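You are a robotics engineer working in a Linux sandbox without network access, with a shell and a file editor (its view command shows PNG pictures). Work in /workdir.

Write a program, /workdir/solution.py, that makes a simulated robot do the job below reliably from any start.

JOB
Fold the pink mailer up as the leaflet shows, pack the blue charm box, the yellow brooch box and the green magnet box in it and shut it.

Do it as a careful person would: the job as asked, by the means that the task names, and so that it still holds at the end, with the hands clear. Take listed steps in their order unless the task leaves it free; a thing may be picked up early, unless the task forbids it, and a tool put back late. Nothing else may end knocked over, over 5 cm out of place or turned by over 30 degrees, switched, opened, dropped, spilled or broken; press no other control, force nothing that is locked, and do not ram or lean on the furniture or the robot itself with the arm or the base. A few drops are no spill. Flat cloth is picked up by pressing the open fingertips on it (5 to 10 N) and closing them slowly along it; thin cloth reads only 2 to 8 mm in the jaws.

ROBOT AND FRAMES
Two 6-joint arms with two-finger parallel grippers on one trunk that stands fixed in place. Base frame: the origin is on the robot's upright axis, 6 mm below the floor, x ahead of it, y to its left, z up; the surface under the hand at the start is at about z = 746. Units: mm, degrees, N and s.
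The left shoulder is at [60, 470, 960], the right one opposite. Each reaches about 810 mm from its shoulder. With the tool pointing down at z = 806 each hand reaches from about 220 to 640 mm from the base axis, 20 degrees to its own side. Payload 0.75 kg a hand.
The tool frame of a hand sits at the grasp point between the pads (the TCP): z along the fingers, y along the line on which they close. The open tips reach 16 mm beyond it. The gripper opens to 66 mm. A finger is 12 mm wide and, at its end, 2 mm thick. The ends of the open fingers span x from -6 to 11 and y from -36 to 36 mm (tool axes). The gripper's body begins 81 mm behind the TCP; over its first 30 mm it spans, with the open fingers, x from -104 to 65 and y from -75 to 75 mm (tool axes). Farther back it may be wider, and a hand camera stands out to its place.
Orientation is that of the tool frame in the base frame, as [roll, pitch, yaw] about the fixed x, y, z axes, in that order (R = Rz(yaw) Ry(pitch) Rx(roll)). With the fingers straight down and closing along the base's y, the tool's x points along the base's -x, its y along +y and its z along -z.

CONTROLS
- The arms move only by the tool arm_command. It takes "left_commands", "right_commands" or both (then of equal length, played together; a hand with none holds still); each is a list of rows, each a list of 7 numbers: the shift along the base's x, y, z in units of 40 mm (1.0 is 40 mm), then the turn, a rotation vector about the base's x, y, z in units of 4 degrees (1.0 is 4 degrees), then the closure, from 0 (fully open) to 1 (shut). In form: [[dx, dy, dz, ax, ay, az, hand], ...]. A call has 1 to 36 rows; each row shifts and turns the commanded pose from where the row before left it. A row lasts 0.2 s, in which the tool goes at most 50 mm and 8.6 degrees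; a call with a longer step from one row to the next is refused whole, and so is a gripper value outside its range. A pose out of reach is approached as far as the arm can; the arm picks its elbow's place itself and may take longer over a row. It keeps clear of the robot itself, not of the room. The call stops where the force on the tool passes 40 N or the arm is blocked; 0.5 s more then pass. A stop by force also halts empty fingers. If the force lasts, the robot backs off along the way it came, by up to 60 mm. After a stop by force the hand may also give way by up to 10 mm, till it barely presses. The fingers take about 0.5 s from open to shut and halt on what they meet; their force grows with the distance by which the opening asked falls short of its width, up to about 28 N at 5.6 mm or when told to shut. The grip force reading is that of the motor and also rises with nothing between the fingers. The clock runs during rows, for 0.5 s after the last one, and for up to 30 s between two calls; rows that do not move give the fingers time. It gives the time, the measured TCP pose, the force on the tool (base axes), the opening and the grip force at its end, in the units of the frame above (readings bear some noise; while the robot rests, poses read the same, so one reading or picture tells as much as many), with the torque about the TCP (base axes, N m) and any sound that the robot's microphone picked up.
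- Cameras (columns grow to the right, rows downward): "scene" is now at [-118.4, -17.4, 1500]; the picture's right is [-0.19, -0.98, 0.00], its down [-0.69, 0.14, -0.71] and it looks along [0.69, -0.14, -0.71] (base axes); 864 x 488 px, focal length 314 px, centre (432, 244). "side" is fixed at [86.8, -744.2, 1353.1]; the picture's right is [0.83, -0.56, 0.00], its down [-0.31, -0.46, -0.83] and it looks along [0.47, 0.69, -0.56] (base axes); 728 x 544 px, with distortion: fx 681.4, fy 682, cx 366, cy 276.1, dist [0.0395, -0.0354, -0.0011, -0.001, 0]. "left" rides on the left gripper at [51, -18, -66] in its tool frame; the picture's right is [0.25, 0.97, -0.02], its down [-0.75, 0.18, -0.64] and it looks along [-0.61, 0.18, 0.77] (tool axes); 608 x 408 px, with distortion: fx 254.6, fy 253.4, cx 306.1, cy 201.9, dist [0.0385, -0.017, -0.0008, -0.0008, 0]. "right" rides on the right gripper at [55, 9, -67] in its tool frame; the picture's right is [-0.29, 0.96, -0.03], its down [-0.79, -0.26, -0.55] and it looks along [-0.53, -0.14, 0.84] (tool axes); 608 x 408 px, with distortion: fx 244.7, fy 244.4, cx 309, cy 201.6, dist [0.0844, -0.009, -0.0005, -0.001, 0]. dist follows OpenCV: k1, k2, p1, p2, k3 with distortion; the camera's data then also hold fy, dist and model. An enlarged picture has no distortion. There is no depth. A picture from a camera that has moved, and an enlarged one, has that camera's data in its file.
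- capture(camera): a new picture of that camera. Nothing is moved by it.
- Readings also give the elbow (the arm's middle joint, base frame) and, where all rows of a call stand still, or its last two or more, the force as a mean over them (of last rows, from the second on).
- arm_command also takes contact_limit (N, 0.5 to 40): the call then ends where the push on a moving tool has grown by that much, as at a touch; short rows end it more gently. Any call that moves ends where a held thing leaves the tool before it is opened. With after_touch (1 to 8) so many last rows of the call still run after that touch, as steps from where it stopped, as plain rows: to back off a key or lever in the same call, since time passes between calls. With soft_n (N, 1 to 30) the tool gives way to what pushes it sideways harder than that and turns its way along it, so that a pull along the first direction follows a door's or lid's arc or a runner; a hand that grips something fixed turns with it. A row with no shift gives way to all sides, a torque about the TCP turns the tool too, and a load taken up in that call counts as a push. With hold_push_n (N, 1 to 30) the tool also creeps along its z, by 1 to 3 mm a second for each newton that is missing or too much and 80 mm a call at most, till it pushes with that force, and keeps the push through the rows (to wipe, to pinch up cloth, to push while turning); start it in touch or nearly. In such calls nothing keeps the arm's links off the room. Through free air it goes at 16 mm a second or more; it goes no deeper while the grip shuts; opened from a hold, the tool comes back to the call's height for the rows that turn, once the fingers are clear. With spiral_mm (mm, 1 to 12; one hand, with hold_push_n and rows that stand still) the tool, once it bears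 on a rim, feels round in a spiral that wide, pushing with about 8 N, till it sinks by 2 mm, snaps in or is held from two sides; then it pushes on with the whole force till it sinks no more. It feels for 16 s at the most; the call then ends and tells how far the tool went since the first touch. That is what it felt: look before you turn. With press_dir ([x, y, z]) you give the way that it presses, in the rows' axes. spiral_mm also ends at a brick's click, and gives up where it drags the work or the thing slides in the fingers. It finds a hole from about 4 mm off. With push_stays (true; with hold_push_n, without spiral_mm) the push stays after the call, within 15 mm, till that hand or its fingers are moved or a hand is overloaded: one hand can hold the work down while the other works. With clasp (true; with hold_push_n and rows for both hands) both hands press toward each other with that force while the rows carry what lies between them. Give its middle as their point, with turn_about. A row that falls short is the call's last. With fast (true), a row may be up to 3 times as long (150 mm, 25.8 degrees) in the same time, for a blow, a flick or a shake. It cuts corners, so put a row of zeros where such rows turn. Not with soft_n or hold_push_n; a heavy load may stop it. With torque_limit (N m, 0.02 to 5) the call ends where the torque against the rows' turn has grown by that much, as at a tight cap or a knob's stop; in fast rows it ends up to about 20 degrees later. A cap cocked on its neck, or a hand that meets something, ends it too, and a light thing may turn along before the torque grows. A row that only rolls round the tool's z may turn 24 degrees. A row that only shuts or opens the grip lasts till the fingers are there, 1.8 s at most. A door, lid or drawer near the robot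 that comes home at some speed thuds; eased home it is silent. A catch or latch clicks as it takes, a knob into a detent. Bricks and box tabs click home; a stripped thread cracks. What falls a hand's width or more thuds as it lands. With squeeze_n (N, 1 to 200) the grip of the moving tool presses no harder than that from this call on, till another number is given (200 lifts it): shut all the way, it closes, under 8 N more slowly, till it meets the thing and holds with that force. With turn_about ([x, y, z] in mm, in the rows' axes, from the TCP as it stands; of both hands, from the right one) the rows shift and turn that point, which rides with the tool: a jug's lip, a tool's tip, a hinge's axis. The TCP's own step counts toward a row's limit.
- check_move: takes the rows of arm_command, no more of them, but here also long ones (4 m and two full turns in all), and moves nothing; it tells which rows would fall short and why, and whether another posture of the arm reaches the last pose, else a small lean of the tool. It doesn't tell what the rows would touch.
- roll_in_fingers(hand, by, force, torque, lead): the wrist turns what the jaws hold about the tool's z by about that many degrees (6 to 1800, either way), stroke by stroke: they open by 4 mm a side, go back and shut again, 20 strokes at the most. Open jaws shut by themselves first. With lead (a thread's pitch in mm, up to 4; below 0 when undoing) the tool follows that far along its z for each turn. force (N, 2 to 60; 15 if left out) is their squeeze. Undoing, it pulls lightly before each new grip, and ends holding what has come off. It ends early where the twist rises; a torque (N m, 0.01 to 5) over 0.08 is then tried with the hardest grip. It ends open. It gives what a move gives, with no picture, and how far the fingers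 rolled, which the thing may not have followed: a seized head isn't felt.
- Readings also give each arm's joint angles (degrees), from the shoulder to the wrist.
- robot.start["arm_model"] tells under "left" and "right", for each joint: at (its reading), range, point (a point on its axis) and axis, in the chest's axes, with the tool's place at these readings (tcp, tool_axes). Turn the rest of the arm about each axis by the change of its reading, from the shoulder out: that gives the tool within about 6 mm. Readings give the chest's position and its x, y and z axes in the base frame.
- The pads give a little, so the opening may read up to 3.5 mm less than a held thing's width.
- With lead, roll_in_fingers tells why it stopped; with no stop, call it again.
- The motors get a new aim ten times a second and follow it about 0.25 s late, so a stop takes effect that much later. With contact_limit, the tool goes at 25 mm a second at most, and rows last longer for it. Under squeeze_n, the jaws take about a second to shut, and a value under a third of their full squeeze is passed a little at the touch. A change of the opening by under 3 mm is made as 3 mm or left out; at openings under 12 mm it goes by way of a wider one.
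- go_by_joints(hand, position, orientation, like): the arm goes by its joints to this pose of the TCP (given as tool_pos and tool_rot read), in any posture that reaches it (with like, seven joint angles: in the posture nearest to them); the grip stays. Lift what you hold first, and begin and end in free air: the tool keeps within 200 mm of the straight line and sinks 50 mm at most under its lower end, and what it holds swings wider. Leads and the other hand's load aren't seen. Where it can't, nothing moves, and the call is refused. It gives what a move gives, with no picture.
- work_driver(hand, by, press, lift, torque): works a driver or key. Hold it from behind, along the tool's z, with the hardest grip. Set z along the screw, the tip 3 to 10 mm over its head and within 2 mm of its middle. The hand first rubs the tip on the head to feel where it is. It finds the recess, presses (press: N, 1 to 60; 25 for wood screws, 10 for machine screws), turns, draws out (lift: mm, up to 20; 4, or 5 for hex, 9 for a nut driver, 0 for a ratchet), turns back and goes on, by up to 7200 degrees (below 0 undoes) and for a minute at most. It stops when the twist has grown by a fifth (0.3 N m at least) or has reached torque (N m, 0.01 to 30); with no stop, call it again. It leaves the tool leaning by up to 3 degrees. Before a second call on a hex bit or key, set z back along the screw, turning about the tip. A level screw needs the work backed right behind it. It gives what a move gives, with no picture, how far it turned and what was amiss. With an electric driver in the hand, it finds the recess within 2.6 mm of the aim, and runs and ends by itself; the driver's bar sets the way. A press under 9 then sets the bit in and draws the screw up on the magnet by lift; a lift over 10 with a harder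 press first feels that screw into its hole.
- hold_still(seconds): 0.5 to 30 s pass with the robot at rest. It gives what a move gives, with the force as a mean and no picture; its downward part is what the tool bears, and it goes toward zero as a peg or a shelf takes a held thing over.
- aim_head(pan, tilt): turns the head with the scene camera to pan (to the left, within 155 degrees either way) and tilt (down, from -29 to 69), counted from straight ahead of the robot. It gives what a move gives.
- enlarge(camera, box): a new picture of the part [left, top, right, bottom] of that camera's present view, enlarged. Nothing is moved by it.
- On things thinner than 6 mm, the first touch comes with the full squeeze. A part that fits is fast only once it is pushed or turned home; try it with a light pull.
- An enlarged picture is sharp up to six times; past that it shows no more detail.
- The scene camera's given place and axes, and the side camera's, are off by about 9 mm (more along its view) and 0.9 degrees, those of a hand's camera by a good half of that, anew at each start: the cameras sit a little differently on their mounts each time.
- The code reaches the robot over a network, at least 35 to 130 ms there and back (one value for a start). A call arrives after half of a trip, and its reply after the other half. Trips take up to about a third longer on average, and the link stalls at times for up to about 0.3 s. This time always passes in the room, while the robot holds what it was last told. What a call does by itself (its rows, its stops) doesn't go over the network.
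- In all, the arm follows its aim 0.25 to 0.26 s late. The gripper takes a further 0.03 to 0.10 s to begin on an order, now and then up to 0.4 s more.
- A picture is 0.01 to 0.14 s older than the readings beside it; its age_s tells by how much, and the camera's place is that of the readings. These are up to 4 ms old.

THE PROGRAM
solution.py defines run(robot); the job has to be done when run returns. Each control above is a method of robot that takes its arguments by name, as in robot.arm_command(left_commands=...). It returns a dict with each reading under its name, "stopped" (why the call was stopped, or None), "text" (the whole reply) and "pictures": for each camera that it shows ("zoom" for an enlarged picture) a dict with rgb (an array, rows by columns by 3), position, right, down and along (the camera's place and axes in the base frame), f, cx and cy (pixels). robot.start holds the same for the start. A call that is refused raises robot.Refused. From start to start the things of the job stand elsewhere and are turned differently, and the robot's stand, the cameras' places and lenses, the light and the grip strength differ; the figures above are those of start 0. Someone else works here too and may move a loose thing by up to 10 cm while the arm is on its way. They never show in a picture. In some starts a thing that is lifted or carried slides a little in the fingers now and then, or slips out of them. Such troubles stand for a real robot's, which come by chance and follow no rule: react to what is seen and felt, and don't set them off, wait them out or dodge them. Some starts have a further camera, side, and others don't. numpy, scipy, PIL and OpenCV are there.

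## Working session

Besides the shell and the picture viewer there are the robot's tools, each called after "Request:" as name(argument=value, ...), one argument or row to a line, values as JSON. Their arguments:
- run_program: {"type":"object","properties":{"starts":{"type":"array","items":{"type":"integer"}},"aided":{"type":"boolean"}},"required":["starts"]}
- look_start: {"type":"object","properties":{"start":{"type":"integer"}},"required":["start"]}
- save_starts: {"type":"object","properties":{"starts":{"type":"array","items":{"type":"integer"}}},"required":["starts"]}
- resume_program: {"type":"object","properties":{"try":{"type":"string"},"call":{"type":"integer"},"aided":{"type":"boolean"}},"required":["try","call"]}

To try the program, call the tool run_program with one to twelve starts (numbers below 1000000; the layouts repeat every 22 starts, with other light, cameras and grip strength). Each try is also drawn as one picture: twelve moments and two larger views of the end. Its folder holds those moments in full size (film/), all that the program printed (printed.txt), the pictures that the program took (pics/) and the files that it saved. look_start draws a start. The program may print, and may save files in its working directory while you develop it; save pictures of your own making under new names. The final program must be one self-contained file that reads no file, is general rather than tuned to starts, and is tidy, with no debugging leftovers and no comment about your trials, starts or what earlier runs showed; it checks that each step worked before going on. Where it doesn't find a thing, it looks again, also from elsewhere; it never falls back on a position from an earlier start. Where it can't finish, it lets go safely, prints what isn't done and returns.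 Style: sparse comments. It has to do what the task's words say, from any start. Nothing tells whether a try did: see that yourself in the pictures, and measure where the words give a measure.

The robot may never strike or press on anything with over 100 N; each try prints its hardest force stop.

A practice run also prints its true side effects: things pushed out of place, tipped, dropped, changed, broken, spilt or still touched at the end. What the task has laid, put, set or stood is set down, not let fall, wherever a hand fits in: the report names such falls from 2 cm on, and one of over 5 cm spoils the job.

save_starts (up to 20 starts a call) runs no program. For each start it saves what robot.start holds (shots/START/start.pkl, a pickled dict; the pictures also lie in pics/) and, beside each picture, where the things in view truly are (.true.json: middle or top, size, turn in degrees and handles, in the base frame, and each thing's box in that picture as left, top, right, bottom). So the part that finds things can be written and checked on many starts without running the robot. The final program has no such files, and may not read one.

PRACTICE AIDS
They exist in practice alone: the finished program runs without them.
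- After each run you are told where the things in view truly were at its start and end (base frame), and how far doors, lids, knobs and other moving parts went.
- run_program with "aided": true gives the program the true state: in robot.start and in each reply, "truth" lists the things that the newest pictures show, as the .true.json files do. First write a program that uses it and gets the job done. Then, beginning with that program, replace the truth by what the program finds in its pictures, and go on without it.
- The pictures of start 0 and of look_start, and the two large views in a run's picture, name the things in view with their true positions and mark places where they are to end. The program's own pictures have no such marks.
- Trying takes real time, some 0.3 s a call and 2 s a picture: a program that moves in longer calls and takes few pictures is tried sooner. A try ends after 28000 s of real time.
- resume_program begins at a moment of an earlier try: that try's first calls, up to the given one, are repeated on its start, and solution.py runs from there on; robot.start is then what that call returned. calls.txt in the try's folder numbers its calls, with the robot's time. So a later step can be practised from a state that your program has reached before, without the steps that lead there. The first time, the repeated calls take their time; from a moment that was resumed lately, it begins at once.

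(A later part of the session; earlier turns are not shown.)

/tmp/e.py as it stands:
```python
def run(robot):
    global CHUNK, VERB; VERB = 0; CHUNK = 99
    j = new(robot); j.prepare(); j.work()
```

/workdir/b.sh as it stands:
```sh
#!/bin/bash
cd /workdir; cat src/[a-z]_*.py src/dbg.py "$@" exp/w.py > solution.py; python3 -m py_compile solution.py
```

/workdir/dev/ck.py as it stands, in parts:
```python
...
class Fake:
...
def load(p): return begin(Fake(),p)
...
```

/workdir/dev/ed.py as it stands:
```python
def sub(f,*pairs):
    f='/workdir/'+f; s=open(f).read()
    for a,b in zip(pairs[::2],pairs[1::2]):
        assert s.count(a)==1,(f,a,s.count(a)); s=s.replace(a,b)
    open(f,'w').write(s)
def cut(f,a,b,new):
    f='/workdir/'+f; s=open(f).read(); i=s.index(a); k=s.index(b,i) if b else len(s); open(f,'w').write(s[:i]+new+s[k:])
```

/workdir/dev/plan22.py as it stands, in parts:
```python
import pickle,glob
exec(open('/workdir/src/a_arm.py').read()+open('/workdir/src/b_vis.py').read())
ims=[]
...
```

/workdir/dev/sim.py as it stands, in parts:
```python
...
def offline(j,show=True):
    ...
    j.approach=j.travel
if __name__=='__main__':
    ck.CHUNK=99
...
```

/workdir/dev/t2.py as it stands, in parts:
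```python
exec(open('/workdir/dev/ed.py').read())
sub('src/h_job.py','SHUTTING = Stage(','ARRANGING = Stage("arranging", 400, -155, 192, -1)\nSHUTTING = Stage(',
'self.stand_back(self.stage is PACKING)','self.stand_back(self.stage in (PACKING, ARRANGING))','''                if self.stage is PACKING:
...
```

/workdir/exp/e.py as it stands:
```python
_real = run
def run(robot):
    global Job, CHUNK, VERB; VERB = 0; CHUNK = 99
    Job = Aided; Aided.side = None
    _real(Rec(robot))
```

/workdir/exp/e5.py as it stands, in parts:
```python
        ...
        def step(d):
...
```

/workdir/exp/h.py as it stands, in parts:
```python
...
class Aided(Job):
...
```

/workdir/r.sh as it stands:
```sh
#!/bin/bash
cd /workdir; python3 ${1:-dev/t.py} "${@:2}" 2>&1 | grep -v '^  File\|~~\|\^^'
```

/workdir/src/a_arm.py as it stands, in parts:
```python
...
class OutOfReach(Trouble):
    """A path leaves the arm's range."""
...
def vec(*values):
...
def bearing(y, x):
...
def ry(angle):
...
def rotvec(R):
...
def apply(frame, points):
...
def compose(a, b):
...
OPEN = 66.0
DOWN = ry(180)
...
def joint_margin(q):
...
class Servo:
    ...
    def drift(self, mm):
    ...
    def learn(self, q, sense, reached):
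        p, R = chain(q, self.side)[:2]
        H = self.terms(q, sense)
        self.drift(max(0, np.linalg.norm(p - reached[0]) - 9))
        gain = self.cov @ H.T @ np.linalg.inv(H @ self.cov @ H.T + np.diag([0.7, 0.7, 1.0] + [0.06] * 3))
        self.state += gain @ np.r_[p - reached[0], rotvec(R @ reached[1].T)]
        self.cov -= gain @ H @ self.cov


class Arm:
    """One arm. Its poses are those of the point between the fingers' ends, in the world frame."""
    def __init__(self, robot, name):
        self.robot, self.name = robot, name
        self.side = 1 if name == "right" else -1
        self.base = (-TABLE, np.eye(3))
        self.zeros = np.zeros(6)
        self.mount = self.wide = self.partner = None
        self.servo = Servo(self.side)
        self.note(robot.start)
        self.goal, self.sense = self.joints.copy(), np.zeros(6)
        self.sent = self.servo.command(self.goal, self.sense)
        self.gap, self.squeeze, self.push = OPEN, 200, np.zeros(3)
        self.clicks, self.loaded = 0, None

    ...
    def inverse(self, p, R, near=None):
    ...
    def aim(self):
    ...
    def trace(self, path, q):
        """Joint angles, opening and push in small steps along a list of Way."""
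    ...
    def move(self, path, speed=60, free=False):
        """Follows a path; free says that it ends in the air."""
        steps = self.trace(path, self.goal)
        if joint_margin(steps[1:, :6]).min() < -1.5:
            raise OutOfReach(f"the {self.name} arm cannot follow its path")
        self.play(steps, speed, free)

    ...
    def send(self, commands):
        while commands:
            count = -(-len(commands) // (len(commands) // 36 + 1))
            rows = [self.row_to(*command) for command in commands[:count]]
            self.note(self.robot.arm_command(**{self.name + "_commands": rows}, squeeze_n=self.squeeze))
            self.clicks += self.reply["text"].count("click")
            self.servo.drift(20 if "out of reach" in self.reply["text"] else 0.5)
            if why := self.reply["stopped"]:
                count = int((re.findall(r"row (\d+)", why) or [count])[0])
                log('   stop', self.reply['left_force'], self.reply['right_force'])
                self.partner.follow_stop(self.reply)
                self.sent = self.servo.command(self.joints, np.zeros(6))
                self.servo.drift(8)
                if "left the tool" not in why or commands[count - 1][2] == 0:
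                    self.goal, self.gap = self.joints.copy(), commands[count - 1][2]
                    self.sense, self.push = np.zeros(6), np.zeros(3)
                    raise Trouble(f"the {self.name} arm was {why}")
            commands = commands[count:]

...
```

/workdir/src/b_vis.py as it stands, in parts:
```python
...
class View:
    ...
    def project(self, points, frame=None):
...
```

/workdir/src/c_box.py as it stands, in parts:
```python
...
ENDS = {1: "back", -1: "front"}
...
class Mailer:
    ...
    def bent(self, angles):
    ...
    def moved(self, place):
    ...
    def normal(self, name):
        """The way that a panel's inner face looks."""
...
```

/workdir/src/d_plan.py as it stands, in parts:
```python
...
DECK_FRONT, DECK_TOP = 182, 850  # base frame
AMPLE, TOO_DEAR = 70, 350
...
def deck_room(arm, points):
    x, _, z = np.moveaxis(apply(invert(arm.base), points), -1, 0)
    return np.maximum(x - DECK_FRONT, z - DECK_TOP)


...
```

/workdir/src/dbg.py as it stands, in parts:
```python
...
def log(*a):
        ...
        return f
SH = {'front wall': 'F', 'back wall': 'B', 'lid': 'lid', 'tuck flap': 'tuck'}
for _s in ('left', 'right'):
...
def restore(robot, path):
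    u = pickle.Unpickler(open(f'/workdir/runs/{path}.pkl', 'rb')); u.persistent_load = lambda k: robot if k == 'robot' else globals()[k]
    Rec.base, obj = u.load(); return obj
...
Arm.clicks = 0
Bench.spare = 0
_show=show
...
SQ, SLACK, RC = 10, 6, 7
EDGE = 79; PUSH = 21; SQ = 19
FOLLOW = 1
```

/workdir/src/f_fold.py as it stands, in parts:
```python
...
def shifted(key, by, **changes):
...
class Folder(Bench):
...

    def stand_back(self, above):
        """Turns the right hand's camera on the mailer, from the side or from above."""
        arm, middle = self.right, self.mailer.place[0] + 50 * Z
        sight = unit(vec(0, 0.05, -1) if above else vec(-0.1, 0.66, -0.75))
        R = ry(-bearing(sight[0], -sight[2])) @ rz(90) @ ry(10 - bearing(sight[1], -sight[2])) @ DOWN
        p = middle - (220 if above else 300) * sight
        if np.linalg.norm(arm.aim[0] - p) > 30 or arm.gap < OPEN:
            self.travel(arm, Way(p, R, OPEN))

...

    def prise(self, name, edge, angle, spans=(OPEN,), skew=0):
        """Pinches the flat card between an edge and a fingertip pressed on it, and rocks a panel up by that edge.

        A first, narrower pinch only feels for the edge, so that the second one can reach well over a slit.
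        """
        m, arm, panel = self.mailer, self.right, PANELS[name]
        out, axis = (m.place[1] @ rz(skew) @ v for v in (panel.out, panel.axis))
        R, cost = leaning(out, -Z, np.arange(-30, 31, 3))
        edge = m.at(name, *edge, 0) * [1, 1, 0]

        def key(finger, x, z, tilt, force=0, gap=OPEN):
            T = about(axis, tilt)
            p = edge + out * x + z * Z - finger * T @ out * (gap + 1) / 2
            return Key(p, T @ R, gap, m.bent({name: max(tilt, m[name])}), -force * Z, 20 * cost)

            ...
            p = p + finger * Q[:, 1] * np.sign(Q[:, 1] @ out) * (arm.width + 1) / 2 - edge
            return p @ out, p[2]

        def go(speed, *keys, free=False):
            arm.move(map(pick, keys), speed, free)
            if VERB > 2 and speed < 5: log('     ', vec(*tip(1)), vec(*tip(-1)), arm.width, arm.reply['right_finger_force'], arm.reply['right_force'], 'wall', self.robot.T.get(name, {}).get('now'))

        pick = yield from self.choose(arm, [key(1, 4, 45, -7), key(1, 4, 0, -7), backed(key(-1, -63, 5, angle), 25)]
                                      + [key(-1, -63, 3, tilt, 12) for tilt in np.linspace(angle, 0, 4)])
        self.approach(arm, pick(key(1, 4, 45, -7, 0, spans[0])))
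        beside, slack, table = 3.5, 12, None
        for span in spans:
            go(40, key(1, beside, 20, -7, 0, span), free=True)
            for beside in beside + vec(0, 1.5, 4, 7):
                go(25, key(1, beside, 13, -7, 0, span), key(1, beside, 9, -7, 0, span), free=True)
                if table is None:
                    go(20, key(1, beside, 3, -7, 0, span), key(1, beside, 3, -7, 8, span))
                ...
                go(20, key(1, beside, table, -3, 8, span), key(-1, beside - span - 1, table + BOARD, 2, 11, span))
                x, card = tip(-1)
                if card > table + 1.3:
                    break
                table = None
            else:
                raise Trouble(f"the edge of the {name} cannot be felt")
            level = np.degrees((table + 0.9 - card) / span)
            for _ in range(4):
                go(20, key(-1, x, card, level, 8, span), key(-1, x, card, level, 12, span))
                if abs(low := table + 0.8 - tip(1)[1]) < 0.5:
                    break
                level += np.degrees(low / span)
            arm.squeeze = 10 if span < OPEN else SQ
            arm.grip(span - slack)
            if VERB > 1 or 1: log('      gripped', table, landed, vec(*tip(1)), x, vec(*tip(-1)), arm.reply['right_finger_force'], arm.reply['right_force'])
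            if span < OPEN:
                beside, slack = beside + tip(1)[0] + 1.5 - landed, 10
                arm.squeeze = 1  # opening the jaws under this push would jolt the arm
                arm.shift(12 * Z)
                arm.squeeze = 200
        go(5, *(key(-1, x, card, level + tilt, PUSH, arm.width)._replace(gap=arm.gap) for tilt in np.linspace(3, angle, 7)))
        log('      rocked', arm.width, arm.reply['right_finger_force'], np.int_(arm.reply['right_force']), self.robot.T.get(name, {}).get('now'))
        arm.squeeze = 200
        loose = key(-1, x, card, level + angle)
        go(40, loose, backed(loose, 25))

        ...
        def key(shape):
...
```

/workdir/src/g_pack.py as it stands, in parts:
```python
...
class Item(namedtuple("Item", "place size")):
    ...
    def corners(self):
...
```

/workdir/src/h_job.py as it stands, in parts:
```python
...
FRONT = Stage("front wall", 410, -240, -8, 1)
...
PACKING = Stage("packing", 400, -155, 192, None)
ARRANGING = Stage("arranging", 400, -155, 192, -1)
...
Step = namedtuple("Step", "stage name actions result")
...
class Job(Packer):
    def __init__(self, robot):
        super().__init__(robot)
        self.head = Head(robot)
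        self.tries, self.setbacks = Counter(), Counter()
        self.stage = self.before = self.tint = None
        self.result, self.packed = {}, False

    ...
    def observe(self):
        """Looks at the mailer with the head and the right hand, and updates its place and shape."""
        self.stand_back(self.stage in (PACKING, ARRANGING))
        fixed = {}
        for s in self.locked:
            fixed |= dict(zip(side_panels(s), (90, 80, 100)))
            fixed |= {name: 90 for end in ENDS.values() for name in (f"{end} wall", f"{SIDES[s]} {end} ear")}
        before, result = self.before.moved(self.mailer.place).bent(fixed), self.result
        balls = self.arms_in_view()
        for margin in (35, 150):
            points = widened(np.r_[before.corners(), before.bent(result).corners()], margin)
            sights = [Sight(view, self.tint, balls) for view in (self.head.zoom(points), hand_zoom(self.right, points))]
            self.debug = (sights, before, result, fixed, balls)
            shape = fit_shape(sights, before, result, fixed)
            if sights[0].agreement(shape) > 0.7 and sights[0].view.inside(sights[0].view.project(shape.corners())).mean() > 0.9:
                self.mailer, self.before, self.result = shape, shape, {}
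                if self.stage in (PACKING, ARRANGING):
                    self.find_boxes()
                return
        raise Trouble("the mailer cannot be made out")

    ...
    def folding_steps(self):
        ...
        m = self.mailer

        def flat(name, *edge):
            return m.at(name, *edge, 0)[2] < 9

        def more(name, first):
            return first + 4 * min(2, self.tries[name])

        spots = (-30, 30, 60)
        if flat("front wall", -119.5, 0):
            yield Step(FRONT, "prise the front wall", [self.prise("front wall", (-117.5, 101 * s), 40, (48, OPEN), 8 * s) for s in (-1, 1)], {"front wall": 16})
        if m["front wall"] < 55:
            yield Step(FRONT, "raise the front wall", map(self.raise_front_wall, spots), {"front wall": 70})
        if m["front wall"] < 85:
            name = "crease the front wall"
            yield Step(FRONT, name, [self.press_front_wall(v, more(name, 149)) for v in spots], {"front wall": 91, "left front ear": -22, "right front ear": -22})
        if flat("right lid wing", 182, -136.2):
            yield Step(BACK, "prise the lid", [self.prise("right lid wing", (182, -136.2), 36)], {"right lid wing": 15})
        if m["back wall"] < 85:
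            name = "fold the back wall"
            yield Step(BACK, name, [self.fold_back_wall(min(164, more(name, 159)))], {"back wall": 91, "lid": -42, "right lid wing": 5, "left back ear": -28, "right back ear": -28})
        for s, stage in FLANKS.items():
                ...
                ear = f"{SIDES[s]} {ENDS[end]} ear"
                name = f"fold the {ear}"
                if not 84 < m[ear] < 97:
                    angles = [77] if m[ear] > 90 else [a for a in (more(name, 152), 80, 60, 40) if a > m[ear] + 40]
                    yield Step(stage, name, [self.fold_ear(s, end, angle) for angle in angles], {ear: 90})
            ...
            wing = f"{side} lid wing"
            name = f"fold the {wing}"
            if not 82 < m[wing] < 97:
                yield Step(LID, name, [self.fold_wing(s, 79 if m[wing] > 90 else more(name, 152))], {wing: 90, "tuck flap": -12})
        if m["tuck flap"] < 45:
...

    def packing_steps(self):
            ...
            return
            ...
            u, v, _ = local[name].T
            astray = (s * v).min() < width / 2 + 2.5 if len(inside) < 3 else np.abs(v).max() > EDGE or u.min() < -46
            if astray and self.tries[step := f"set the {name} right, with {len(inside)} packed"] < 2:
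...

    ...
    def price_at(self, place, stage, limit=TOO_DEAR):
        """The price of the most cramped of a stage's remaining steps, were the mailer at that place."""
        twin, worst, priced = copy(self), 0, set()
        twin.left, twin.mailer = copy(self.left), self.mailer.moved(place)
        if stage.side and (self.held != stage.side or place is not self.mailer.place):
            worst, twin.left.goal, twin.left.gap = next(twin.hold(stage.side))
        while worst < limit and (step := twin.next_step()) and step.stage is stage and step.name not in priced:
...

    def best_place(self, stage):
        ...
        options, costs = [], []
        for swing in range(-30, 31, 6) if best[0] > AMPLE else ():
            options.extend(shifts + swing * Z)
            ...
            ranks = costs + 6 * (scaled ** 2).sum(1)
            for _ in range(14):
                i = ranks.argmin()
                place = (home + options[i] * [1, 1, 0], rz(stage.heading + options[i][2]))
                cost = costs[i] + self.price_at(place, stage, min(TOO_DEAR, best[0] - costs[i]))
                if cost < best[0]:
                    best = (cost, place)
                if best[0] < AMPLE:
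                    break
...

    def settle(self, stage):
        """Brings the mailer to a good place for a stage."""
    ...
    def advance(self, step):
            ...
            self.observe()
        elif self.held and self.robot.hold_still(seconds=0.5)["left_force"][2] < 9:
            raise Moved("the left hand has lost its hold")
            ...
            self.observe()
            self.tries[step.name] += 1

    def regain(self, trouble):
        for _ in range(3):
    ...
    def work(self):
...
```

```bash
cd /workdir; grep -v "^  File\|^    [a-z]" runs/$(ls runs | sort | tail -1)/log.txt
```

```text
   plan r 7@154 7@154 40@-26 40@-26 27@-26 13@-26 0@-180
      gripped -0.41 5.26 [0.8 0.2] -45.81 [-45.7   2. ] 8.3 [1.3, -2.2, 21.6]
      gripped -0.47 3.84 [1.  0.8] -62.84 [-59.5   2.1] 12.2 [2.6, 1.8, 17.0]
[-118.4    3.8  -58.7    1.9] 56.0 59.3 12.2 [-11  -3  28] [3.1, 0.3, -0.0] [441.0, -214.0, 747.0]
[-113.9    9.6  -59.     2. ] 56.0 54.9 0.0 [-9 -5 27] [0.0, 1.0, -0.0] [441.0, -214.0, 747.0]
[-112.2   15.1  -59.     2. ] 56.0 54.3 0.0 [-11  -5  27] [0.0, 1.0, -0.0] [441.0, -214.0, 747.0]
[-109.9   20.9  -58.7    2.3] 56.0 54.0 0.0 [-11  -4  27] [0.0, 1.0, -0.0] [441.0, -214.0, 747.0]
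[-106.9   25.9  -58.6    2.3] 56.0 53.2 0.0 [-14  -4  30] [0.0, 1.0, -0.0] [441.0, -214.0, 747.0]
[-103.9   30.6  -58.6    2.3] 56.0 52.8 0.1 [-14  -4  30] [0.0, 1.0, -0.0] [441.0, -214.0, 747.0]
[-100.4   35.2  -58.6    2.6] 56.0 52.4 0.1 [-15  -3  30] [0.0, 1.0, -0.0] [441.0, -214.0, 747.0]
      rocked 52.4 0.1 [-15  -3  30] 0.0
[-108.4   45.9  -56.9    4.1] 66.0 65.8 0.1 [-4  0 -3] [0.0, 1.0, 0.0] [441.0, -214.0, 747.0]
[-91.1  62.8 -39.6  20.7] 66.0 65.8 0.0 [-1  0 -5] [0.0, 1.0, 0.0] [441.0, -214.0, 747.0]
```

```bash
cd /workdir && cat > dev/t.py <<'E'
from ed import *
sub('src/f_fold.py','''            for _ in range(4):
                go(20, key(-1, x, card, level, 8, span), key(-1, x, card, level, 12, span))
''','''            force = 12 if span < OPEN else PUSH
            for _ in range(4):
                go(20, key(-1, x, card, level, force - 5, span), key(-1, x, card, level, force, span))
''','arm.squeeze = 10 if span < OPEN else SQ','arm.squeeze = 10',
'''        go(5, *(key(-1, x, card, level + tilt, PUSH, arm.width)._replace(gap=arm.gap) for tilt in np.linspace(3, angle, 7)))
''','''        rocking = [key(-1, x, card, level + tilt, 0, arm.width)._replace(gap=arm.gap, push=-force * Z - LAT * out)
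                   for tilt in np.linspace(1, angle, 8)]
        go(5, rocking[0])
        arm.squeeze = SQ
        go(5, *rocking)
''')
sub('src/dbg.py','PUSH = 21; SQ = 19','PUSH = 18; SQ = 19; LAT = 6')
E
./r.sh; ./b.sh exp/h.py exp/e1.py
```

```text
(no output)
```

Request:
resume_program(
  try="080_start53",
  call=66,
  aided=true,
)

```text
start 53: the program ran to its end; ended at 205 s after 38 calls; force stops 0; side effects: mailer left roll is still touched; mailer left inner is still touched; picture: runs/088_start53/film.png
truly, at the start (base frame, mm): pink mailer middle [449.0, -196.0, 747.0], turned -124.0 degrees; blue charm box middle [423.0, 126.0, 759.0], turned -150.0 degrees; pink mailer inside top [453.0, -198.0, 749.0], turned -124.0 degrees; yellow brooch box middle [387.0, 268.0, 759.0], turned -67.0 degrees; green magnet box middle [423.0, 197.0, 759.0], turned 13.0 degrees; pink mailer front wall middle [377.0, -147.0, 747.0], turned to 0.0 degrees (shut 90.0, open 0.0); pink mailer right front ear middle [313.0, -243.0, 747.0], turned to -0.0 degrees (shut 90.0, open 0.0); pink mailer left front ear middle [441.0, -52.0, 747.0], turned to -0.0 degrees (shut 90.0, open 0.0); pink mailer right outer wall middle [380.0, -300.0, 747.0], turned to -0.0 degrees (shut 90.0, open 0.0); pink mailer left outer wall middle [519.0, -92.0, 747.0], turned to -0.0 degrees (shut 90.0, open 0.0); pink mailer right wall top middle [360.0, -329.0, 747.0], turned to 0.0 degrees (shut 90.0, open 0.0); white order tray middle [409.0, 194.0, 752.0], turned -154.0 degrees; pink mailer left wall top middle [538.0, -63.0, 747.0], turned to 0.0 degrees (shut 90.0, open 0.0); pink mailer back wall middle [523.0, -245.0, 747.0], turned to -0.0 degrees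 (shut 90.0, open 0.0); pink mailer right inner wall middle [341.0, -357.0, 747.0], turned to 0.0 degrees (shut 90.0, open 0.0); pink mailer right back ear middle [457.0, -340.0, 747.0], turned to 0.0 degrees (shut 90.0, open 0.0)
truly, at the end (base frame, mm): pink mailer middle [445.0, -214.0, 748.0], turned -106.0 degrees; blue charm box middle [423.0, 126.0, 759.0], turned -150.0 degrees; pink mailer inside top [449.0, -215.0, 749.0], turned -106.0 degrees; yellow brooch box middle [387.0, 268.0, 759.0], turned -67.0 degrees; green magnet box middle [423.0, 197.0, 759.0], turned 13.0 degrees; pink mailer left inner wall middle [498.0, -28.0, 747.0], turned to 0.2 degrees (shut 90.0, open 0.0); pink mailer left wall top middle [489.0, -61.0, 747.0], turned to 0.4 degrees (shut 90.0, open 0.0); pink mailer right front ear middle [331.0, -301.0, 756.0], turned to 0.7 degrees (shut 90.0, open 0.0); pink mailer left outer wall middle [479.0, -94.0, 748.0], turned to -0.8 degrees (shut 90.0, open 0.0); pink mailer right outer wall middle [410.0, -334.0, 747.0], turned to 0.2 degrees (shut 90.0, open 0.0); pink mailer right wall top middle [401.0, -368.0, 747.0], turned to 0.3 degrees (shut 90.0, open 0.0); pink mailer left front ear middle [394.0, -80.0, 756.0], turned to 0.0 degrees (shut 90.0, open 0.0); pink mailer right inner wall middle [391.0, -401.0, 748.0], turned to 0.0 degrees (shut 90.0, open 0.0); pink mailer front wall middle [362.0, -190.0, 756.0], turned to 15.8 degrees (shut 90.0, open 0.0); pink mailer left back ear middle [560.0, -128.0, 748.0], turned to 0.0 degrees (shut 90.0, open 0.0); pink mailer right back ear middle [497.0, -349.0, 748.0], turned to 0.7 degrees (shut 90.0, open 0.0)
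truly, parts that move: pink mailer front wall turns from 90 (shut) to 0 (open) degrees: 0 at the start, -0.1 to 39.7 on the way, 15.8 at the end; pink mailer right front ear turns from 90 (shut) to 0 (open) degrees: -0 at the start, -0 to 5 on the way, 0.7 at the end; pink mailer left front ear turns from 90 (shut) to 0 (open) degrees: -0 at the start, -0 to -0 on the way, 0 at the end; pink mailer right outer wall turns from 90 (shut) to 0 (open) degrees: -0 at the start, -0 to 0.7 on the way, 0.2 at the end; pink mailer left outer wall turns from 90 (shut) to 0 (open) degrees: -0 at the start, -2.7 to -0 on the way, -0.8 at the end; pink mailer right wall top turns from 90 (shut) to 0 (open) degrees: 0 at the start, 0 to 0.3 on the way, 0.3 at the end; pink mailer left wall top turns from 90 (shut) to 0 (open) degrees: 0 at the start, -0.2 to 0.9 on the way, 0.4 at the end; pink mailer back wall turns from 90 (shut) to 0 (open) degrees: -0 at the start, -0 to -0 on the way, -0 at the end
```

```bash
cd /workdir; grep -v "^  File\|^    [a-z]" runs/$(ls runs | sort | tail -1)/log.txt
```

```text
   plan r 7@154 7@154 40@-26 40@-26 27@-26 13@-26 0@-180
      gripped -0.39 5.27 [0.8 0.5] -45.64 [-45.4   2.1] 8.8 [3.9, -1.1, 18.5]
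      gripped -0.56 0.99 [ 0.8 -0.2] -65.68 [-65.6   1.8] 7.6 [3.6, 2.8, 31.3]
[-118.2    1.1  -52.5    2.2] 56.0 65.3 8.9 [-11  -1  15] [1.1, 0.0, 0.0] [441.0, -214.0, 747.0]
[-117.9    1.2  -52.9    2.1] 56.0 64.7 18.6 [-10   0  16] [1.1, 0.0, 0.0] [441.0, -214.0, 747.0]
[-116.7    7.1  -53.7    1.9] 56.0 62.8 18.8 [-18  -2  26] [6.9, 0.5, -0.0] [441.0, -214.0, 747.0]
[-115.8   13.   -53.6    1.9] 56.0 62.7 18.8 [-18  -2  25] [12.2, 3.0, 0.0] [441.0, -214.0, 747.0]
[-113.9   19.1  -53.5    2.1] 56.0 62.3 17.4 [-20  -1  27] [17.9, 4.5, 0.1] [442.0, -214.0, 747.0]
[-111.2   24.5  -52.8    2.4] 56.0 62.0 16.4 [-21  -1  28] [23.1, 4.6, 0.2] [442.0, -214.0, 748.0]
[-107.8   29.5  -52.7    2.3] 56.0 60.8 12.6 [-22   0  29] [28.7, 4.8, 0.4] [443.0, -214.0, 748.0]
[-104.    34.5  -52.     2.3] 56.0 60.6 11.7 [-22  -1  30] [34.2, 4.8, 0.4] [443.0, -214.0, 748.0]
[-100.    39.1  -51.4    2.6] 56.0 60.1 10.2 [-21   0  30] [39.7, 5.0, 0.7] [444.0, -214.0, 748.0]
      rocked 60.1 10.2 [-21   0  30] 39.7
[-103.    46.4  -50.7    5.2] 66.0 65.9 0.1 [-1 -1 -3] [15.8, 0.7, 0.2] [445.0, -214.0, 748.0]
[-88.7  63.1 -36.9  21.4] 66.0 65.9 0.0 [-2  0 -6] [15.8, 0.7, 0.2] [445.0, -214.0, 748.0]
```

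```bash
cd /workdir && cat > dev/t.py <<'E'
from ed import *
cut('src/f_fold.py','''        rocking = [key(-1''','''        log('      rocked''','''        push = -force * (Z + out / 3)
        for tilt in np.linspace(1, angle, 8):
            go(5, key(-1, x, card, level + tilt, 0, arm.width)._replace(gap=OPEN - (10 if tilt < 20 else 13.5), push=push))
            push *= min(1, 33 / np.linalg.norm(arm.reply["right_force"]))
            arm.squeeze = 19
''')
sub('src/f_fold.py','angle, spans=(OPEN,), skew=0):','angle, force=13, spans=(OPEN,), skew=0):','''            force = 12 if span < OPEN else PUSH
            for _ in range(4):
                go(20, key(-1, x, card, level, force - 5, span), key(-1, x, card, level, force, span))
''','''            for _ in range(4):
                go(20, *(key(-1, x, card, level, (12 if span < OPEN else force) - less, span) for less in (5, 0)))
''','''reach well over a slit.
''','''reach well over a slit.
        A skewed finger cannot sink into that slit.
''','key(-1, -63, 3, tilt, 12)','key(-1, -63, 3, tilt, force)','def key(finger, x, z, tilt, force=0, gap=OPEN):','def key(finger, x, z, tilt, down=0, gap=OPEN):','-force * Z, 20 * cost)','-down * Z, 20 * cost)',
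'''    def stand_back(self, above):
        """Turns the right hand's camera on the mailer, from the side or from above."""
''','''    def stand_back(self, above, pitch):
        """Turns the right hand's camera on the mailer, from the side or from above."""
''','ry(10 - bearing(','ry(pitch - bearing(','> 30 or arm.gap < OPEN:','> 30 or np.linalg.norm(rotvec(R @ arm.aim[1].T)) > 5 or arm.gap < OPEN:')
sub('src/dbg.py','; PUSH = 18; SQ = 19; LAT = 6','')
sub('src/h_job.py','''            yield Step(FRONT, "prise the front wall", [self.prise("front wall", (-117.5, 101 * s), 40, (48, OPEN), 8 * s) for s in (-1, 1)], {"front wall": 16})''',
'''            name = "prise the front wall"
            force = max(14, 18 - 2 * self.setbacks[name])
            yield Step(FRONT, name, [self.prise("front wall", (-117.5, 101 * s), 40, force, (48, OPEN), 8 * s) for s in (-1, 1)], {"front wall": 16})''',
'''        if m["front wall"] < 85:
            name = "crease the front wall"
''','''        if off(name := "crease the front wall", "front wall", 85, 180) and not flanks_begun:
''','''        if m["back wall"] < 85:
            name = "fold the back wall"
''','''        if off(name := "fold the back wall", "back wall", 85, 180) and not flanks_begun:
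''','more(name, 159)','more(name, 161)','''                name = f"fold the {ear}"
                if not 84 < m[ear] < 97:
''','''                if off(name := f"fold the {ear}", ear, 84, 97):
''','''            name = f"fold the {wing}"
            if not 82 < m[wing] < 97:
''','''            if off(name := f"fold the {wing}", wing, 82, 97):
''','''        spots = (-30, 30, 60)
''','''        def off(name, panel, low, high):
            slack = 4 * (self.tries[name] > 0 and name != self.last)
            return not low - slack <= m[panel] <= high + slack

        spots = (-30, 30, 60)
        flanks_begun = any(m[f"right {end} ear"] > 30 for end in ENDS.values())
''','self.stage = self.before = self.tint = None','self.stage = self.before = self.tint = self.last = None',
'''            self.tries[step.name] += 1
''','''            self.tries[step.name] += 1
            self.last = step.name
''','self.stand_back(self.stage in (PACKING, ARRANGING))','self.stand_back(self.stage in (PACKING, ARRANGING), 10 if len(self.locked) == 2 else PITCH)')
sub('src/dbg.py','Bench.spare = 0','Bench.spare = 0; Job.last = None; PITCH = 24')
E
./r.sh; cat > dev/t.py <<'E'
from sim import *
for c in ('080_start46/c317','080_start44/c203','080_start47/c357','080_start47/c57'):
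    j=load(c); offline(j,False); arm=j.right
    for pitch in (-4,10,24,30):
        j.stand_back(False,pitch); p,R=arm.aim; d=pickle.load(open('/workdir/runs/'+c.replace('/c','/v')+'.pkl','rb'))
        v=copy(arm.wide); v.frame=compose(arm.aim,arm.mount); px=v.project(j.mailer.corners())
        print(c,pitch,px.min(0).round(),px.max(0).round(),v.project(apply(arm.aim,[(0,33,0),(0,-33,0)])).round().ravel(),arm.goal.round())
E
./r.sh; grep -n "def hand_view" -A22 src/b_vis.py
```

```text
080_start46/c317 -4 [  88. -359.] [544. 130.] [366. 173. 220. 196.] [  -7.    7.  101.   45.   85. -105.]
080_start46/c317 10 [ 166. -138.] [517. 174.] [366. 173. 220. 196.] [ -1.   6.  96.  32.  85. -96.]
080_start46/c317 24 [205. -15.] [507. 215.] [366. 173. 220. 196.] [  7.   6.  92.  19.  86. -87.]
080_start46/c317 30 [217.  21.] [506. 234.] [366. 173. 220. 196.] [ 10.   7.  90.  13.  87. -84.]
080_start44/c203 -4 [  66. -145.] [323. 204.] [346. 157. 173. 211.] [ -12.    9.   95.   39.   92. -102.]
080_start44/c203 10 [110. -37.] [338. 250.] [346. 157. 173. 211.] [ -6.   7.  92.  27.  91. -95.]
080_start44/c203 24 [130.  39.] [354. 299.] [346. 157. 173. 211.] [  1.   7.  88.  14.  91. -87.]
080_start44/c203 30 [134.  64.] [361. 322.] [346. 157. 173. 211.] [  4.   7.  87.   8.  92. -84.]
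080_start47/c357 -4 [ 181. -110.] [521. 106.] [405. 151. 230. 204.] [ -2.   2. 107.  47.  80. -96.]
080_start47/c357 10 [216. -34.] [505. 157.] [405. 151. 230. 204.] [  5.   2. 101.  34.  80. -85.]
080_start47/c357 24 [240.  28.] [510. 204.] [405. 151. 230. 204.] [ 12.   3.  95.  20.  83. -75.]
080_start47/c357 30 [248.  51.] [516. 225.] [405. 151. 230. 204.] [ 16.   4.  93.  14.  85. -71.]
Traceback (most recent call last):
FileNotFoundError: [Errno 2] No such file or directory: '/workdir/runs/080_start47/v57.pkl'
234:def hand_view(arm):
235-    view = View(arm.robot.capture(camera=arm.name)["pictures"][arm.name])
236-    view.frame = compose(arm.pose, arm.mount)
237-    return view
238-
239-
240-def hand_zoom(arm, points):
241-    """An enlarged view of these points from a calibrated hand's camera."""
242-    arm.wide.frame = compose(arm.pose, arm.mount)
243-    view = View(arm.robot.enlarge(camera=arm.name, box=arm.wide.box(points))["pictures"]["zoom"])
244-    view.frame = arm.wide.frame
245-    return view
246-
247-
248-def survey_poses(arm, blank):
249-    """Poses in reach, in varied postures, from which the hand camera sees the blank."""
250-    rng = np.random.default_rng(0)
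251-    options = []
252-    for _ in range(4000):
253-        R = turn(vec(*rng.uniform(-45, 45, 2), 0)) @ rz(rng.uniform(-180, 180)) @ DOWN
254-        sight = R @ unit(vec(-0.25, 0, 1))
255-        distance = rng.uniform(130, 380)
256-        p = apply(blank, vec(30, -20 * arm.side, 0)) - sight * distance
```

```bash
cd /workdir && cat > dev/t.py <<'E'
from ed import *
sub('src/h_job.py','else PITCH','else 24','''        twin.left, twin.mailer = copy(self.left), self.mailer.moved(place)
''','''        twin.left, twin.mailer = copy(self.left), self.mailer.moved(place)
        twin.spare = 2 if place is self.mailer.place else 4
''','for swing in range(-30, 31, 6) if','for swing in range(-36, 37, 6) if','for _ in range(14):','for _ in range(20):')
sub('src/dbg.py','; PITCH = 24','; Arm.wary = 0')
sub('src/a_arm.py','''            self.servo.drift(20 if "out of reach" in self.reply["text"] else 0.5)
            if why := self.reply["stopped"]:
''','''            self.servo.drift(20 if "out of reach" in self.reply["text"] else 0.5)
            why = self.reply["stopped"]
            if "robot's body" in self.reply["text"]:
                why, self.wary = "held back by the robot's body", self.wary + 8
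            if why:
''','self.clicks, self.loaded = 0, None','self.clicks, self.wary, self.loaded = 0, 0, None',
'''        self.drift(max(0, np.linalg.norm(p - reached[0]) - 9))
''','''        miss = np.r_[p - reached[0], rotvec(R @ reached[1].T)]
        self.drift(max(0, np.linalg.norm(miss[:3]) - 9, 7 * np.linalg.norm(miss[3:]) - 20))
''','gain @ np.r_[p - reached[0], rotvec(R @ reached[1].T)]','gain @ miss')
sub('src/d_plan.py','z - DECK_TOP)\n','z - DECK_TOP) - arm.wary\n')
E
./r.sh; cat > dev/job.py <<'E'
from ck import *
import ck,sim
ck.CHUNK=99; ck.VERB=0
notes=[]
def note(*a):
    s=' '.join(str(round(v) if isinstance(v,(float,np.floating)) else v) for v in a).strip()
    if s.startswith('place'):
        if a[2]>70: notes.append(f'[{a[1]} {a[2]:.0f} {a[3][0]:.0f},{a[3][1]:.0f},{a[4]:.0f}]')
    elif s.startswith('>'): cur[0]=s[2:].replace('the ','')
    elif s.startswith('plan'): notes.append(cur[0]+re.search(r':\d+\[.*?\]',s)[0])
    elif s.startswith(('TROUBLE','travel')): notes.append(cur[0]+' '+s)
cur=['']; ck.log=note
def go(path,seed):
    rng=np.random.default_rng(seed); j=load(path); sim.offline(j,False); del j.approach; notes.clear(); t0=time.time()
    j.left.base=j.right.base; j.left.goal=j.left.joints=j.left.inverse(vec(330,500,300),DOWN)
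    def move(arm,path,speed=60,free=False):
        steps=arm.trace(path,arm.goal)
        if joint_margin(steps[1:,:6]).min()<-1.5: raise OutOfReach('cannot follow')
        arm.play(steps,speed,free)
    def play(arm,steps,speed,free):
        arm.goal=arm.joints=steps[-1,:6]; arm.gap=arm.width=steps[-1,6]; arm.push=steps[-1,7:]; arm.clicks+=1; arm.reply=arm.reply|{'left_force':[0,0,15]}
    Arm.move=move; Arm.play=play; Fake.hold_still=lambda s,**k: {'left_force':[0,0,20]}; j.robot=Fake(); Aided.approach=Aided.travel
    def observe(s):
        s.stand_back(False,10 if len(s.locked)==2 else 24); r=dict(s.result)
        for n in r:
            if 'ear' in n and len(r)==1: r[n]=min(92,s.mailer[n])
            elif 'back ear' in n: r[n]=ear
            elif 'front ear' in n: r[n]=-16
            elif n=='lid' and r[n]<0: r[n]=lid
            elif n=='tuck flap' and 0<r[n]<80: r[n]=61
        s.mailer=s.before=s.before.moved(s.mailer.place).bent(r).shifted(*rng.normal(size=2)*2,rng.normal()*.6); s.result={}
    ear,lid=rng.uniform(-43,-26),rng.uniform(-53,-44)
    def prise(s,*a):
        g=Folder.prise(s,*a); yield next(g)
        old=Arm.move
        def stop(*a): raise ZeroDivisionError
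        Arm.move=stop
        try: next(g)
        except ZeroDivisionError: pass
        Arm.move=old
    Aided.observe=observe; Aided.prise=prise; j.packed=True
    try: j.settle(FRONT); j.work(); end='ok'
    except Trouble as e: end='FAIL '+str(e)
    print(path,end,round(time.time()-t0),'s',' | '.join(notes),flush=True)
if __name__=='__main__':
  for a in sys.argv[2:]:
    d=glob.glob('/workdir/runs/'+a)[0]; c=re.search(r' (c\d+) ',open(d+'/log.txt').read())[1]; go(os.path.basename(d)+'/'+c,int(sys.argv[1]))
E
(timeout 280 ./r.sh dev/job.py 0 080_start4{5,7,8,6,4} > o1.txt &  timeout 280 ./r.sh dev/job.py 0 080_start{49,50,51,52,53,54} > o2.txt; wait); cat o1.txt o2.txt | cut -c1-900
```

```text
Setback: the hand has no clear way
Traceback (most recent call last):
OverflowError: cannot convert float infinity to integer
Setback: the hand has no clear way
Traceback (most recent call last):
OverflowError: cannot convert float infinity to integer
```

```bash
cd /workdir && sed -i 's/str(round(v) if/str(round(min(v,9999)) if/; s/^cur=\[..\]; ck.log=note/cur=[""]; ck.log=note; ck.print=lambda *a: 0/' dev/job.py; (timeout 400 ./r.sh dev/job.py 0 080_start4{5,7,8,6,4} > o1.txt &  timeout 400 ./r.sh dev/job.py 0 080_start{49,50,51,52,53,54} > o2.txt; wait); cat o1.txt o2.txt | cut -c1-600
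```

```text
080_start45/c28 FAIL could not fold the right lid wing 18 s [back wall 381 390,-250,18] | [back wall 351 389,-251,18] | prise lid TROUBLE the hand has no clear way | [lid's flaps inf 389,-254,18] | fold right lid wing TROUBLE the hand has no clear way | [lid's flaps inf 390,-254,17] | fold right lid wing TROUBLE the hand has no clear way | [lid's flaps inf 392,-257,17] | fold right lid wing TROUBLE the hand has no clear way | [lid's flaps inf 393,-261,17] | fold right lid wing TROUBLE the hand has no clear way | [lid's flaps inf 392,-261,17] | fold right lid wing TROUBLE the hand has no clear 
080_start47/c29 FAIL could not fold the right lid wing 15 s [lid's flaps 72 418,-160,-167] | [back wall 381 370,-250,12] | [back wall 351 370,-251,12] | prise lid TROUBLE the hand has no clear way | [lid's flaps inf 369,-251,12] | fold right lid wing TROUBLE the hand has no clear way | [lid's flaps inf 373,-252,13] | fold right lid wing TROUBLE the hand has no clear way | [lid's flaps inf 372,-253,13] | fold right lid wing TROUBLE the hand has no clear way | [lid's flaps inf 374,-253,12] | fold right lid wing TROUBLE the hand has no clear way | [lid's flaps inf 371,-256,13] | fold right lid wi
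080_start48/c28 FAIL could not fold the right lid wing 23 s [front wall 107 360,-255,22] | [back wall 381 370,-115,-6] | [back wall 351 369,-116,-6] | prise lid TROUBLE the hand has no clear way | [lid's flaps inf 369,-119,-6] | fold right lid wing TROUBLE the hand has no clear way | [lid's flaps inf 370,-119,-7] | fold right lid wing TROUBLE the hand has no clear way | [lid's flaps inf 372,-122,-7] | fold right lid wing TROUBLE the hand has no clear way | [lid's flaps inf 373,-126,-7] | fold right lid wing TROUBLE the hand has no clear way | [lid's flaps inf 372,-126,-7] | fold right lid wing
080_start46/c30 FAIL could not fold the right lid wing 19 s [lid's flaps 118 415,-165,-169] | [back wall 381 410,-145,-12] | [back wall 351 409,-146,-12] | prise lid TROUBLE the hand has no clear way | [lid's flaps inf 409,-149,-12] | fold right lid wing TROUBLE the hand has no clear way | [lid's flaps inf 410,-149,-13] | fold right lid wing TROUBLE the hand has no clear way | [lid's flaps inf 412,-152,-13] | fold right lid wing TROUBLE the hand has no clear way | [lid's flaps inf 413,-156,-13] | fold right lid wing TROUBLE the hand has no clear way | [lid's flaps inf 412,-156,-13] | fold righ
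080_start44/c28 FAIL could not fold the right lid wing 14 s raise front wall travel short [0 9 9] 45 46 | [back wall 381 410,-145,-12] | [back wall 351 410,-146,-12] | prise lid TROUBLE the hand has no clear way | [lid's flaps inf 409,-146,-12] | fold right lid wing TROUBLE the hand has no clear way | [lid's flaps inf 413,-147,-11] | fold right lid wing TROUBLE the hand has no clear way | [lid's flaps inf 412,-148,-11] | fold right lid wing TROUBLE the hand has no clear way | [lid's flaps inf 414,-148,-12] | fold right lid wing TROUBLE the hand has no clear way | [lid's flaps inf 411,-151,-11]
080_start49/c29 FAIL could not fold the right lid wing 19 s [back wall 381 390,-115,0] | [back wall 351 389,-116,0] | prise lid TROUBLE the hand has no clear way | [lid's flaps inf 389,-119,0] | fold right lid wing TROUBLE the hand has no clear way | [lid's flaps inf 390,-119,-1] | fold right lid wing TROUBLE the hand has no clear way | [lid's flaps inf 392,-122,-1] | fold right lid wing TROUBLE the hand has no clear way | [lid's flaps inf 393,-126,-1] | fold right lid wing TROUBLE the hand has no clear way | [lid's flaps inf 392,-126,-1] | fold right lid wing TROUBLE the hand has no clear way
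080_start50/c28 FAIL could not fold the right lid wing 15 s [back wall 381 350,-265,-12] | [back wall 359 348,-268,-12] | prise lid TROUBLE the hand has no clear way | [lid's flaps inf 352,-266,-11] | fold right lid wing TROUBLE the hand has no clear way | [lid's flaps inf 351,-267,-11] | fold right lid wing TROUBLE the hand has no clear way | [lid's flaps inf 354,-267,-11] | fold right lid wing TROUBLE the hand has no clear way | [lid's flaps inf 351,-269,-11] | fold right lid wing TROUBLE the hand has no clear way | [lid's flaps inf 353,-270,-12] | fold right lid wing TROUBLE the hand has no
080_start51/c28 FAIL could not fold the right lid wing 19 s [back wall 381 350,-160,-12] | [back wall 351 349,-161,-12] | prise lid TROUBLE the hand has no clear way | [lid's flaps inf 349,-164,-12] | fold right lid wing TROUBLE the hand has no clear way | [lid's flaps inf 350,-164,-13] | fold right lid wing TROUBLE the hand has no clear way | [lid's flaps inf 352,-167,-13] | fold right lid wing TROUBLE the hand has no clear way | [lid's flaps inf 353,-171,-13] | fold right lid wing TROUBLE the hand has no clear way | [lid's flaps inf 352,-171,-13] | fold right lid wing TROUBLE the hand has no
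080_start52/c29 FAIL could not fold the right lid wing 17 s raise front wall travel short [0 8 8] 59 60 | [back wall 381 340,-175,-12] | [back wall 351 343,-176,-11] | prise lid TROUBLE the hand has no clear way | [lid's flaps inf 345,-177,-11] | fold right lid wing TROUBLE the hand has no clear way | [lid's flaps inf 342,-180,-11] | fold right lid wing TROUBLE the hand has no clear way | [lid's flaps inf 344,-180,-12] | fold right lid wing TROUBLE the hand has no clear way | [lid's flaps inf 346,-182,-12] | fold right lid wing TROUBLE the hand has no clear way | [lid's flaps inf 347,-187,-12]
080_start53/c29 FAIL could not fold the right lid wing 15 s [back wall 381 410,-145,-12] | [back wall 351 408,-148,-12] | prise lid TROUBLE the hand has no clear way | [lid's flaps inf 412,-146,-11] | fold right lid wing TROUBLE the hand has no clear way | [lid's flaps inf 411,-147,-11] | fold right lid wing TROUBLE the hand has no clear way | [lid's flaps inf 414,-147,-11] | fold right lid wing TROUBLE the hand has no clear way | [lid's flaps inf 411,-149,-11] | fold right lid wing TROUBLE the hand has no clear way | [lid's flaps inf 413,-150,-12] | fold right lid wing TROUBLE the hand has no
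080_start54/c28 FAIL could not fold the right lid wing 18 s [back wall 381 390,-250,18] | [back wall 351 392,-250,17] | prise lid TROUBLE the hand has no clear way | [lid's flaps inf 395,-257,17] | fold right lid wing TROUBLE the hand has no clear way | [lid's flaps inf 394,-257,17] | fold right lid wing TROUBLE the hand has no clear way | [lid's flaps inf 394,-256,17] | fold right lid wing TROUBLE the hand has no clear way | [lid's flaps inf 397,-254,17] | fold right lid wing TROUBLE the hand has no clear way | [lid's flaps inf 399,-253,18] | fold right lid wing TROUBLE the hand has no clear 
```

```bash
cd /workdir && sed -i 's/j.packed=True/Aided.packing_steps=lambda s: (s.items.update(a=0) for _ in [0] if s.left is j.left and s.items.update(a=0))/' dev/job.py; (timeout 400 ./r.sh dev/job.py 0 080_start{44..54} > o1.txt &  timeout 400 ./r.sh dev/job.py 1 080_start{44..54} > o2.txt; wait); cat o1.txt o2.txt | cut -c10-330
```

```text
44/c28 ok 10 s raise front wall travel short [0 9 9] 45 46
45/c28 ok 14 s 
46/c30 ok 15 s [lid's flaps 118 415,-165,-169]
47/c29 ok 11 s [lid's flaps 72 418,-160,-167]
48/c28 ok 18 s [front wall 107 360,-255,22]
49/c29 ok 15 s 
50/c28 ok 11 s 
51/c28 ok 15 s 
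52/c29 ok 14 s raise front wall travel short [0 8 8] 59 60
53/c29 ok 11 s 
54/c28 ok 13 s 
44/c28 ok 10 s raise front wall travel short [0 9 9] 46 47
45/c28 ok 15 s 
46/c30 ok 13 s 
47/c29 ok 11 s 
48/c28 ok 17 s [front wall 107 360,-255,22]
49/c29 ok 16 s 
50/c28 ok 10 s 
51/c28 ok 14 s 
52/c29 ok 14 s [lid's flaps 116 450,-110,-162]
53/c29 ok 12 s 
54/c28 ok 16 s [lid's flaps 129 430,-200,-156]
```

```bash
cd /workdir && python3 - <<'E'
import sys; sys.path.insert(0,'dev')
from ed import *
sub('src/h_job.py','''                cost = costs[i] + self.price_at(place, stage, min(TOO_DEAR, best[0] - costs[i]))
                if cost < best[0]:
                    best = (cost, place)
''','''                limit = min(TOO_DEAR, best[0] - costs[i])
                if (price := self.price_at(place, stage, limit)) < limit:
                    best = (costs[i] + price, place)
''','> EDGE or','> 79 or')
E
./b.sh exp/h.py exp/e.py
```

```text
(no output)
```

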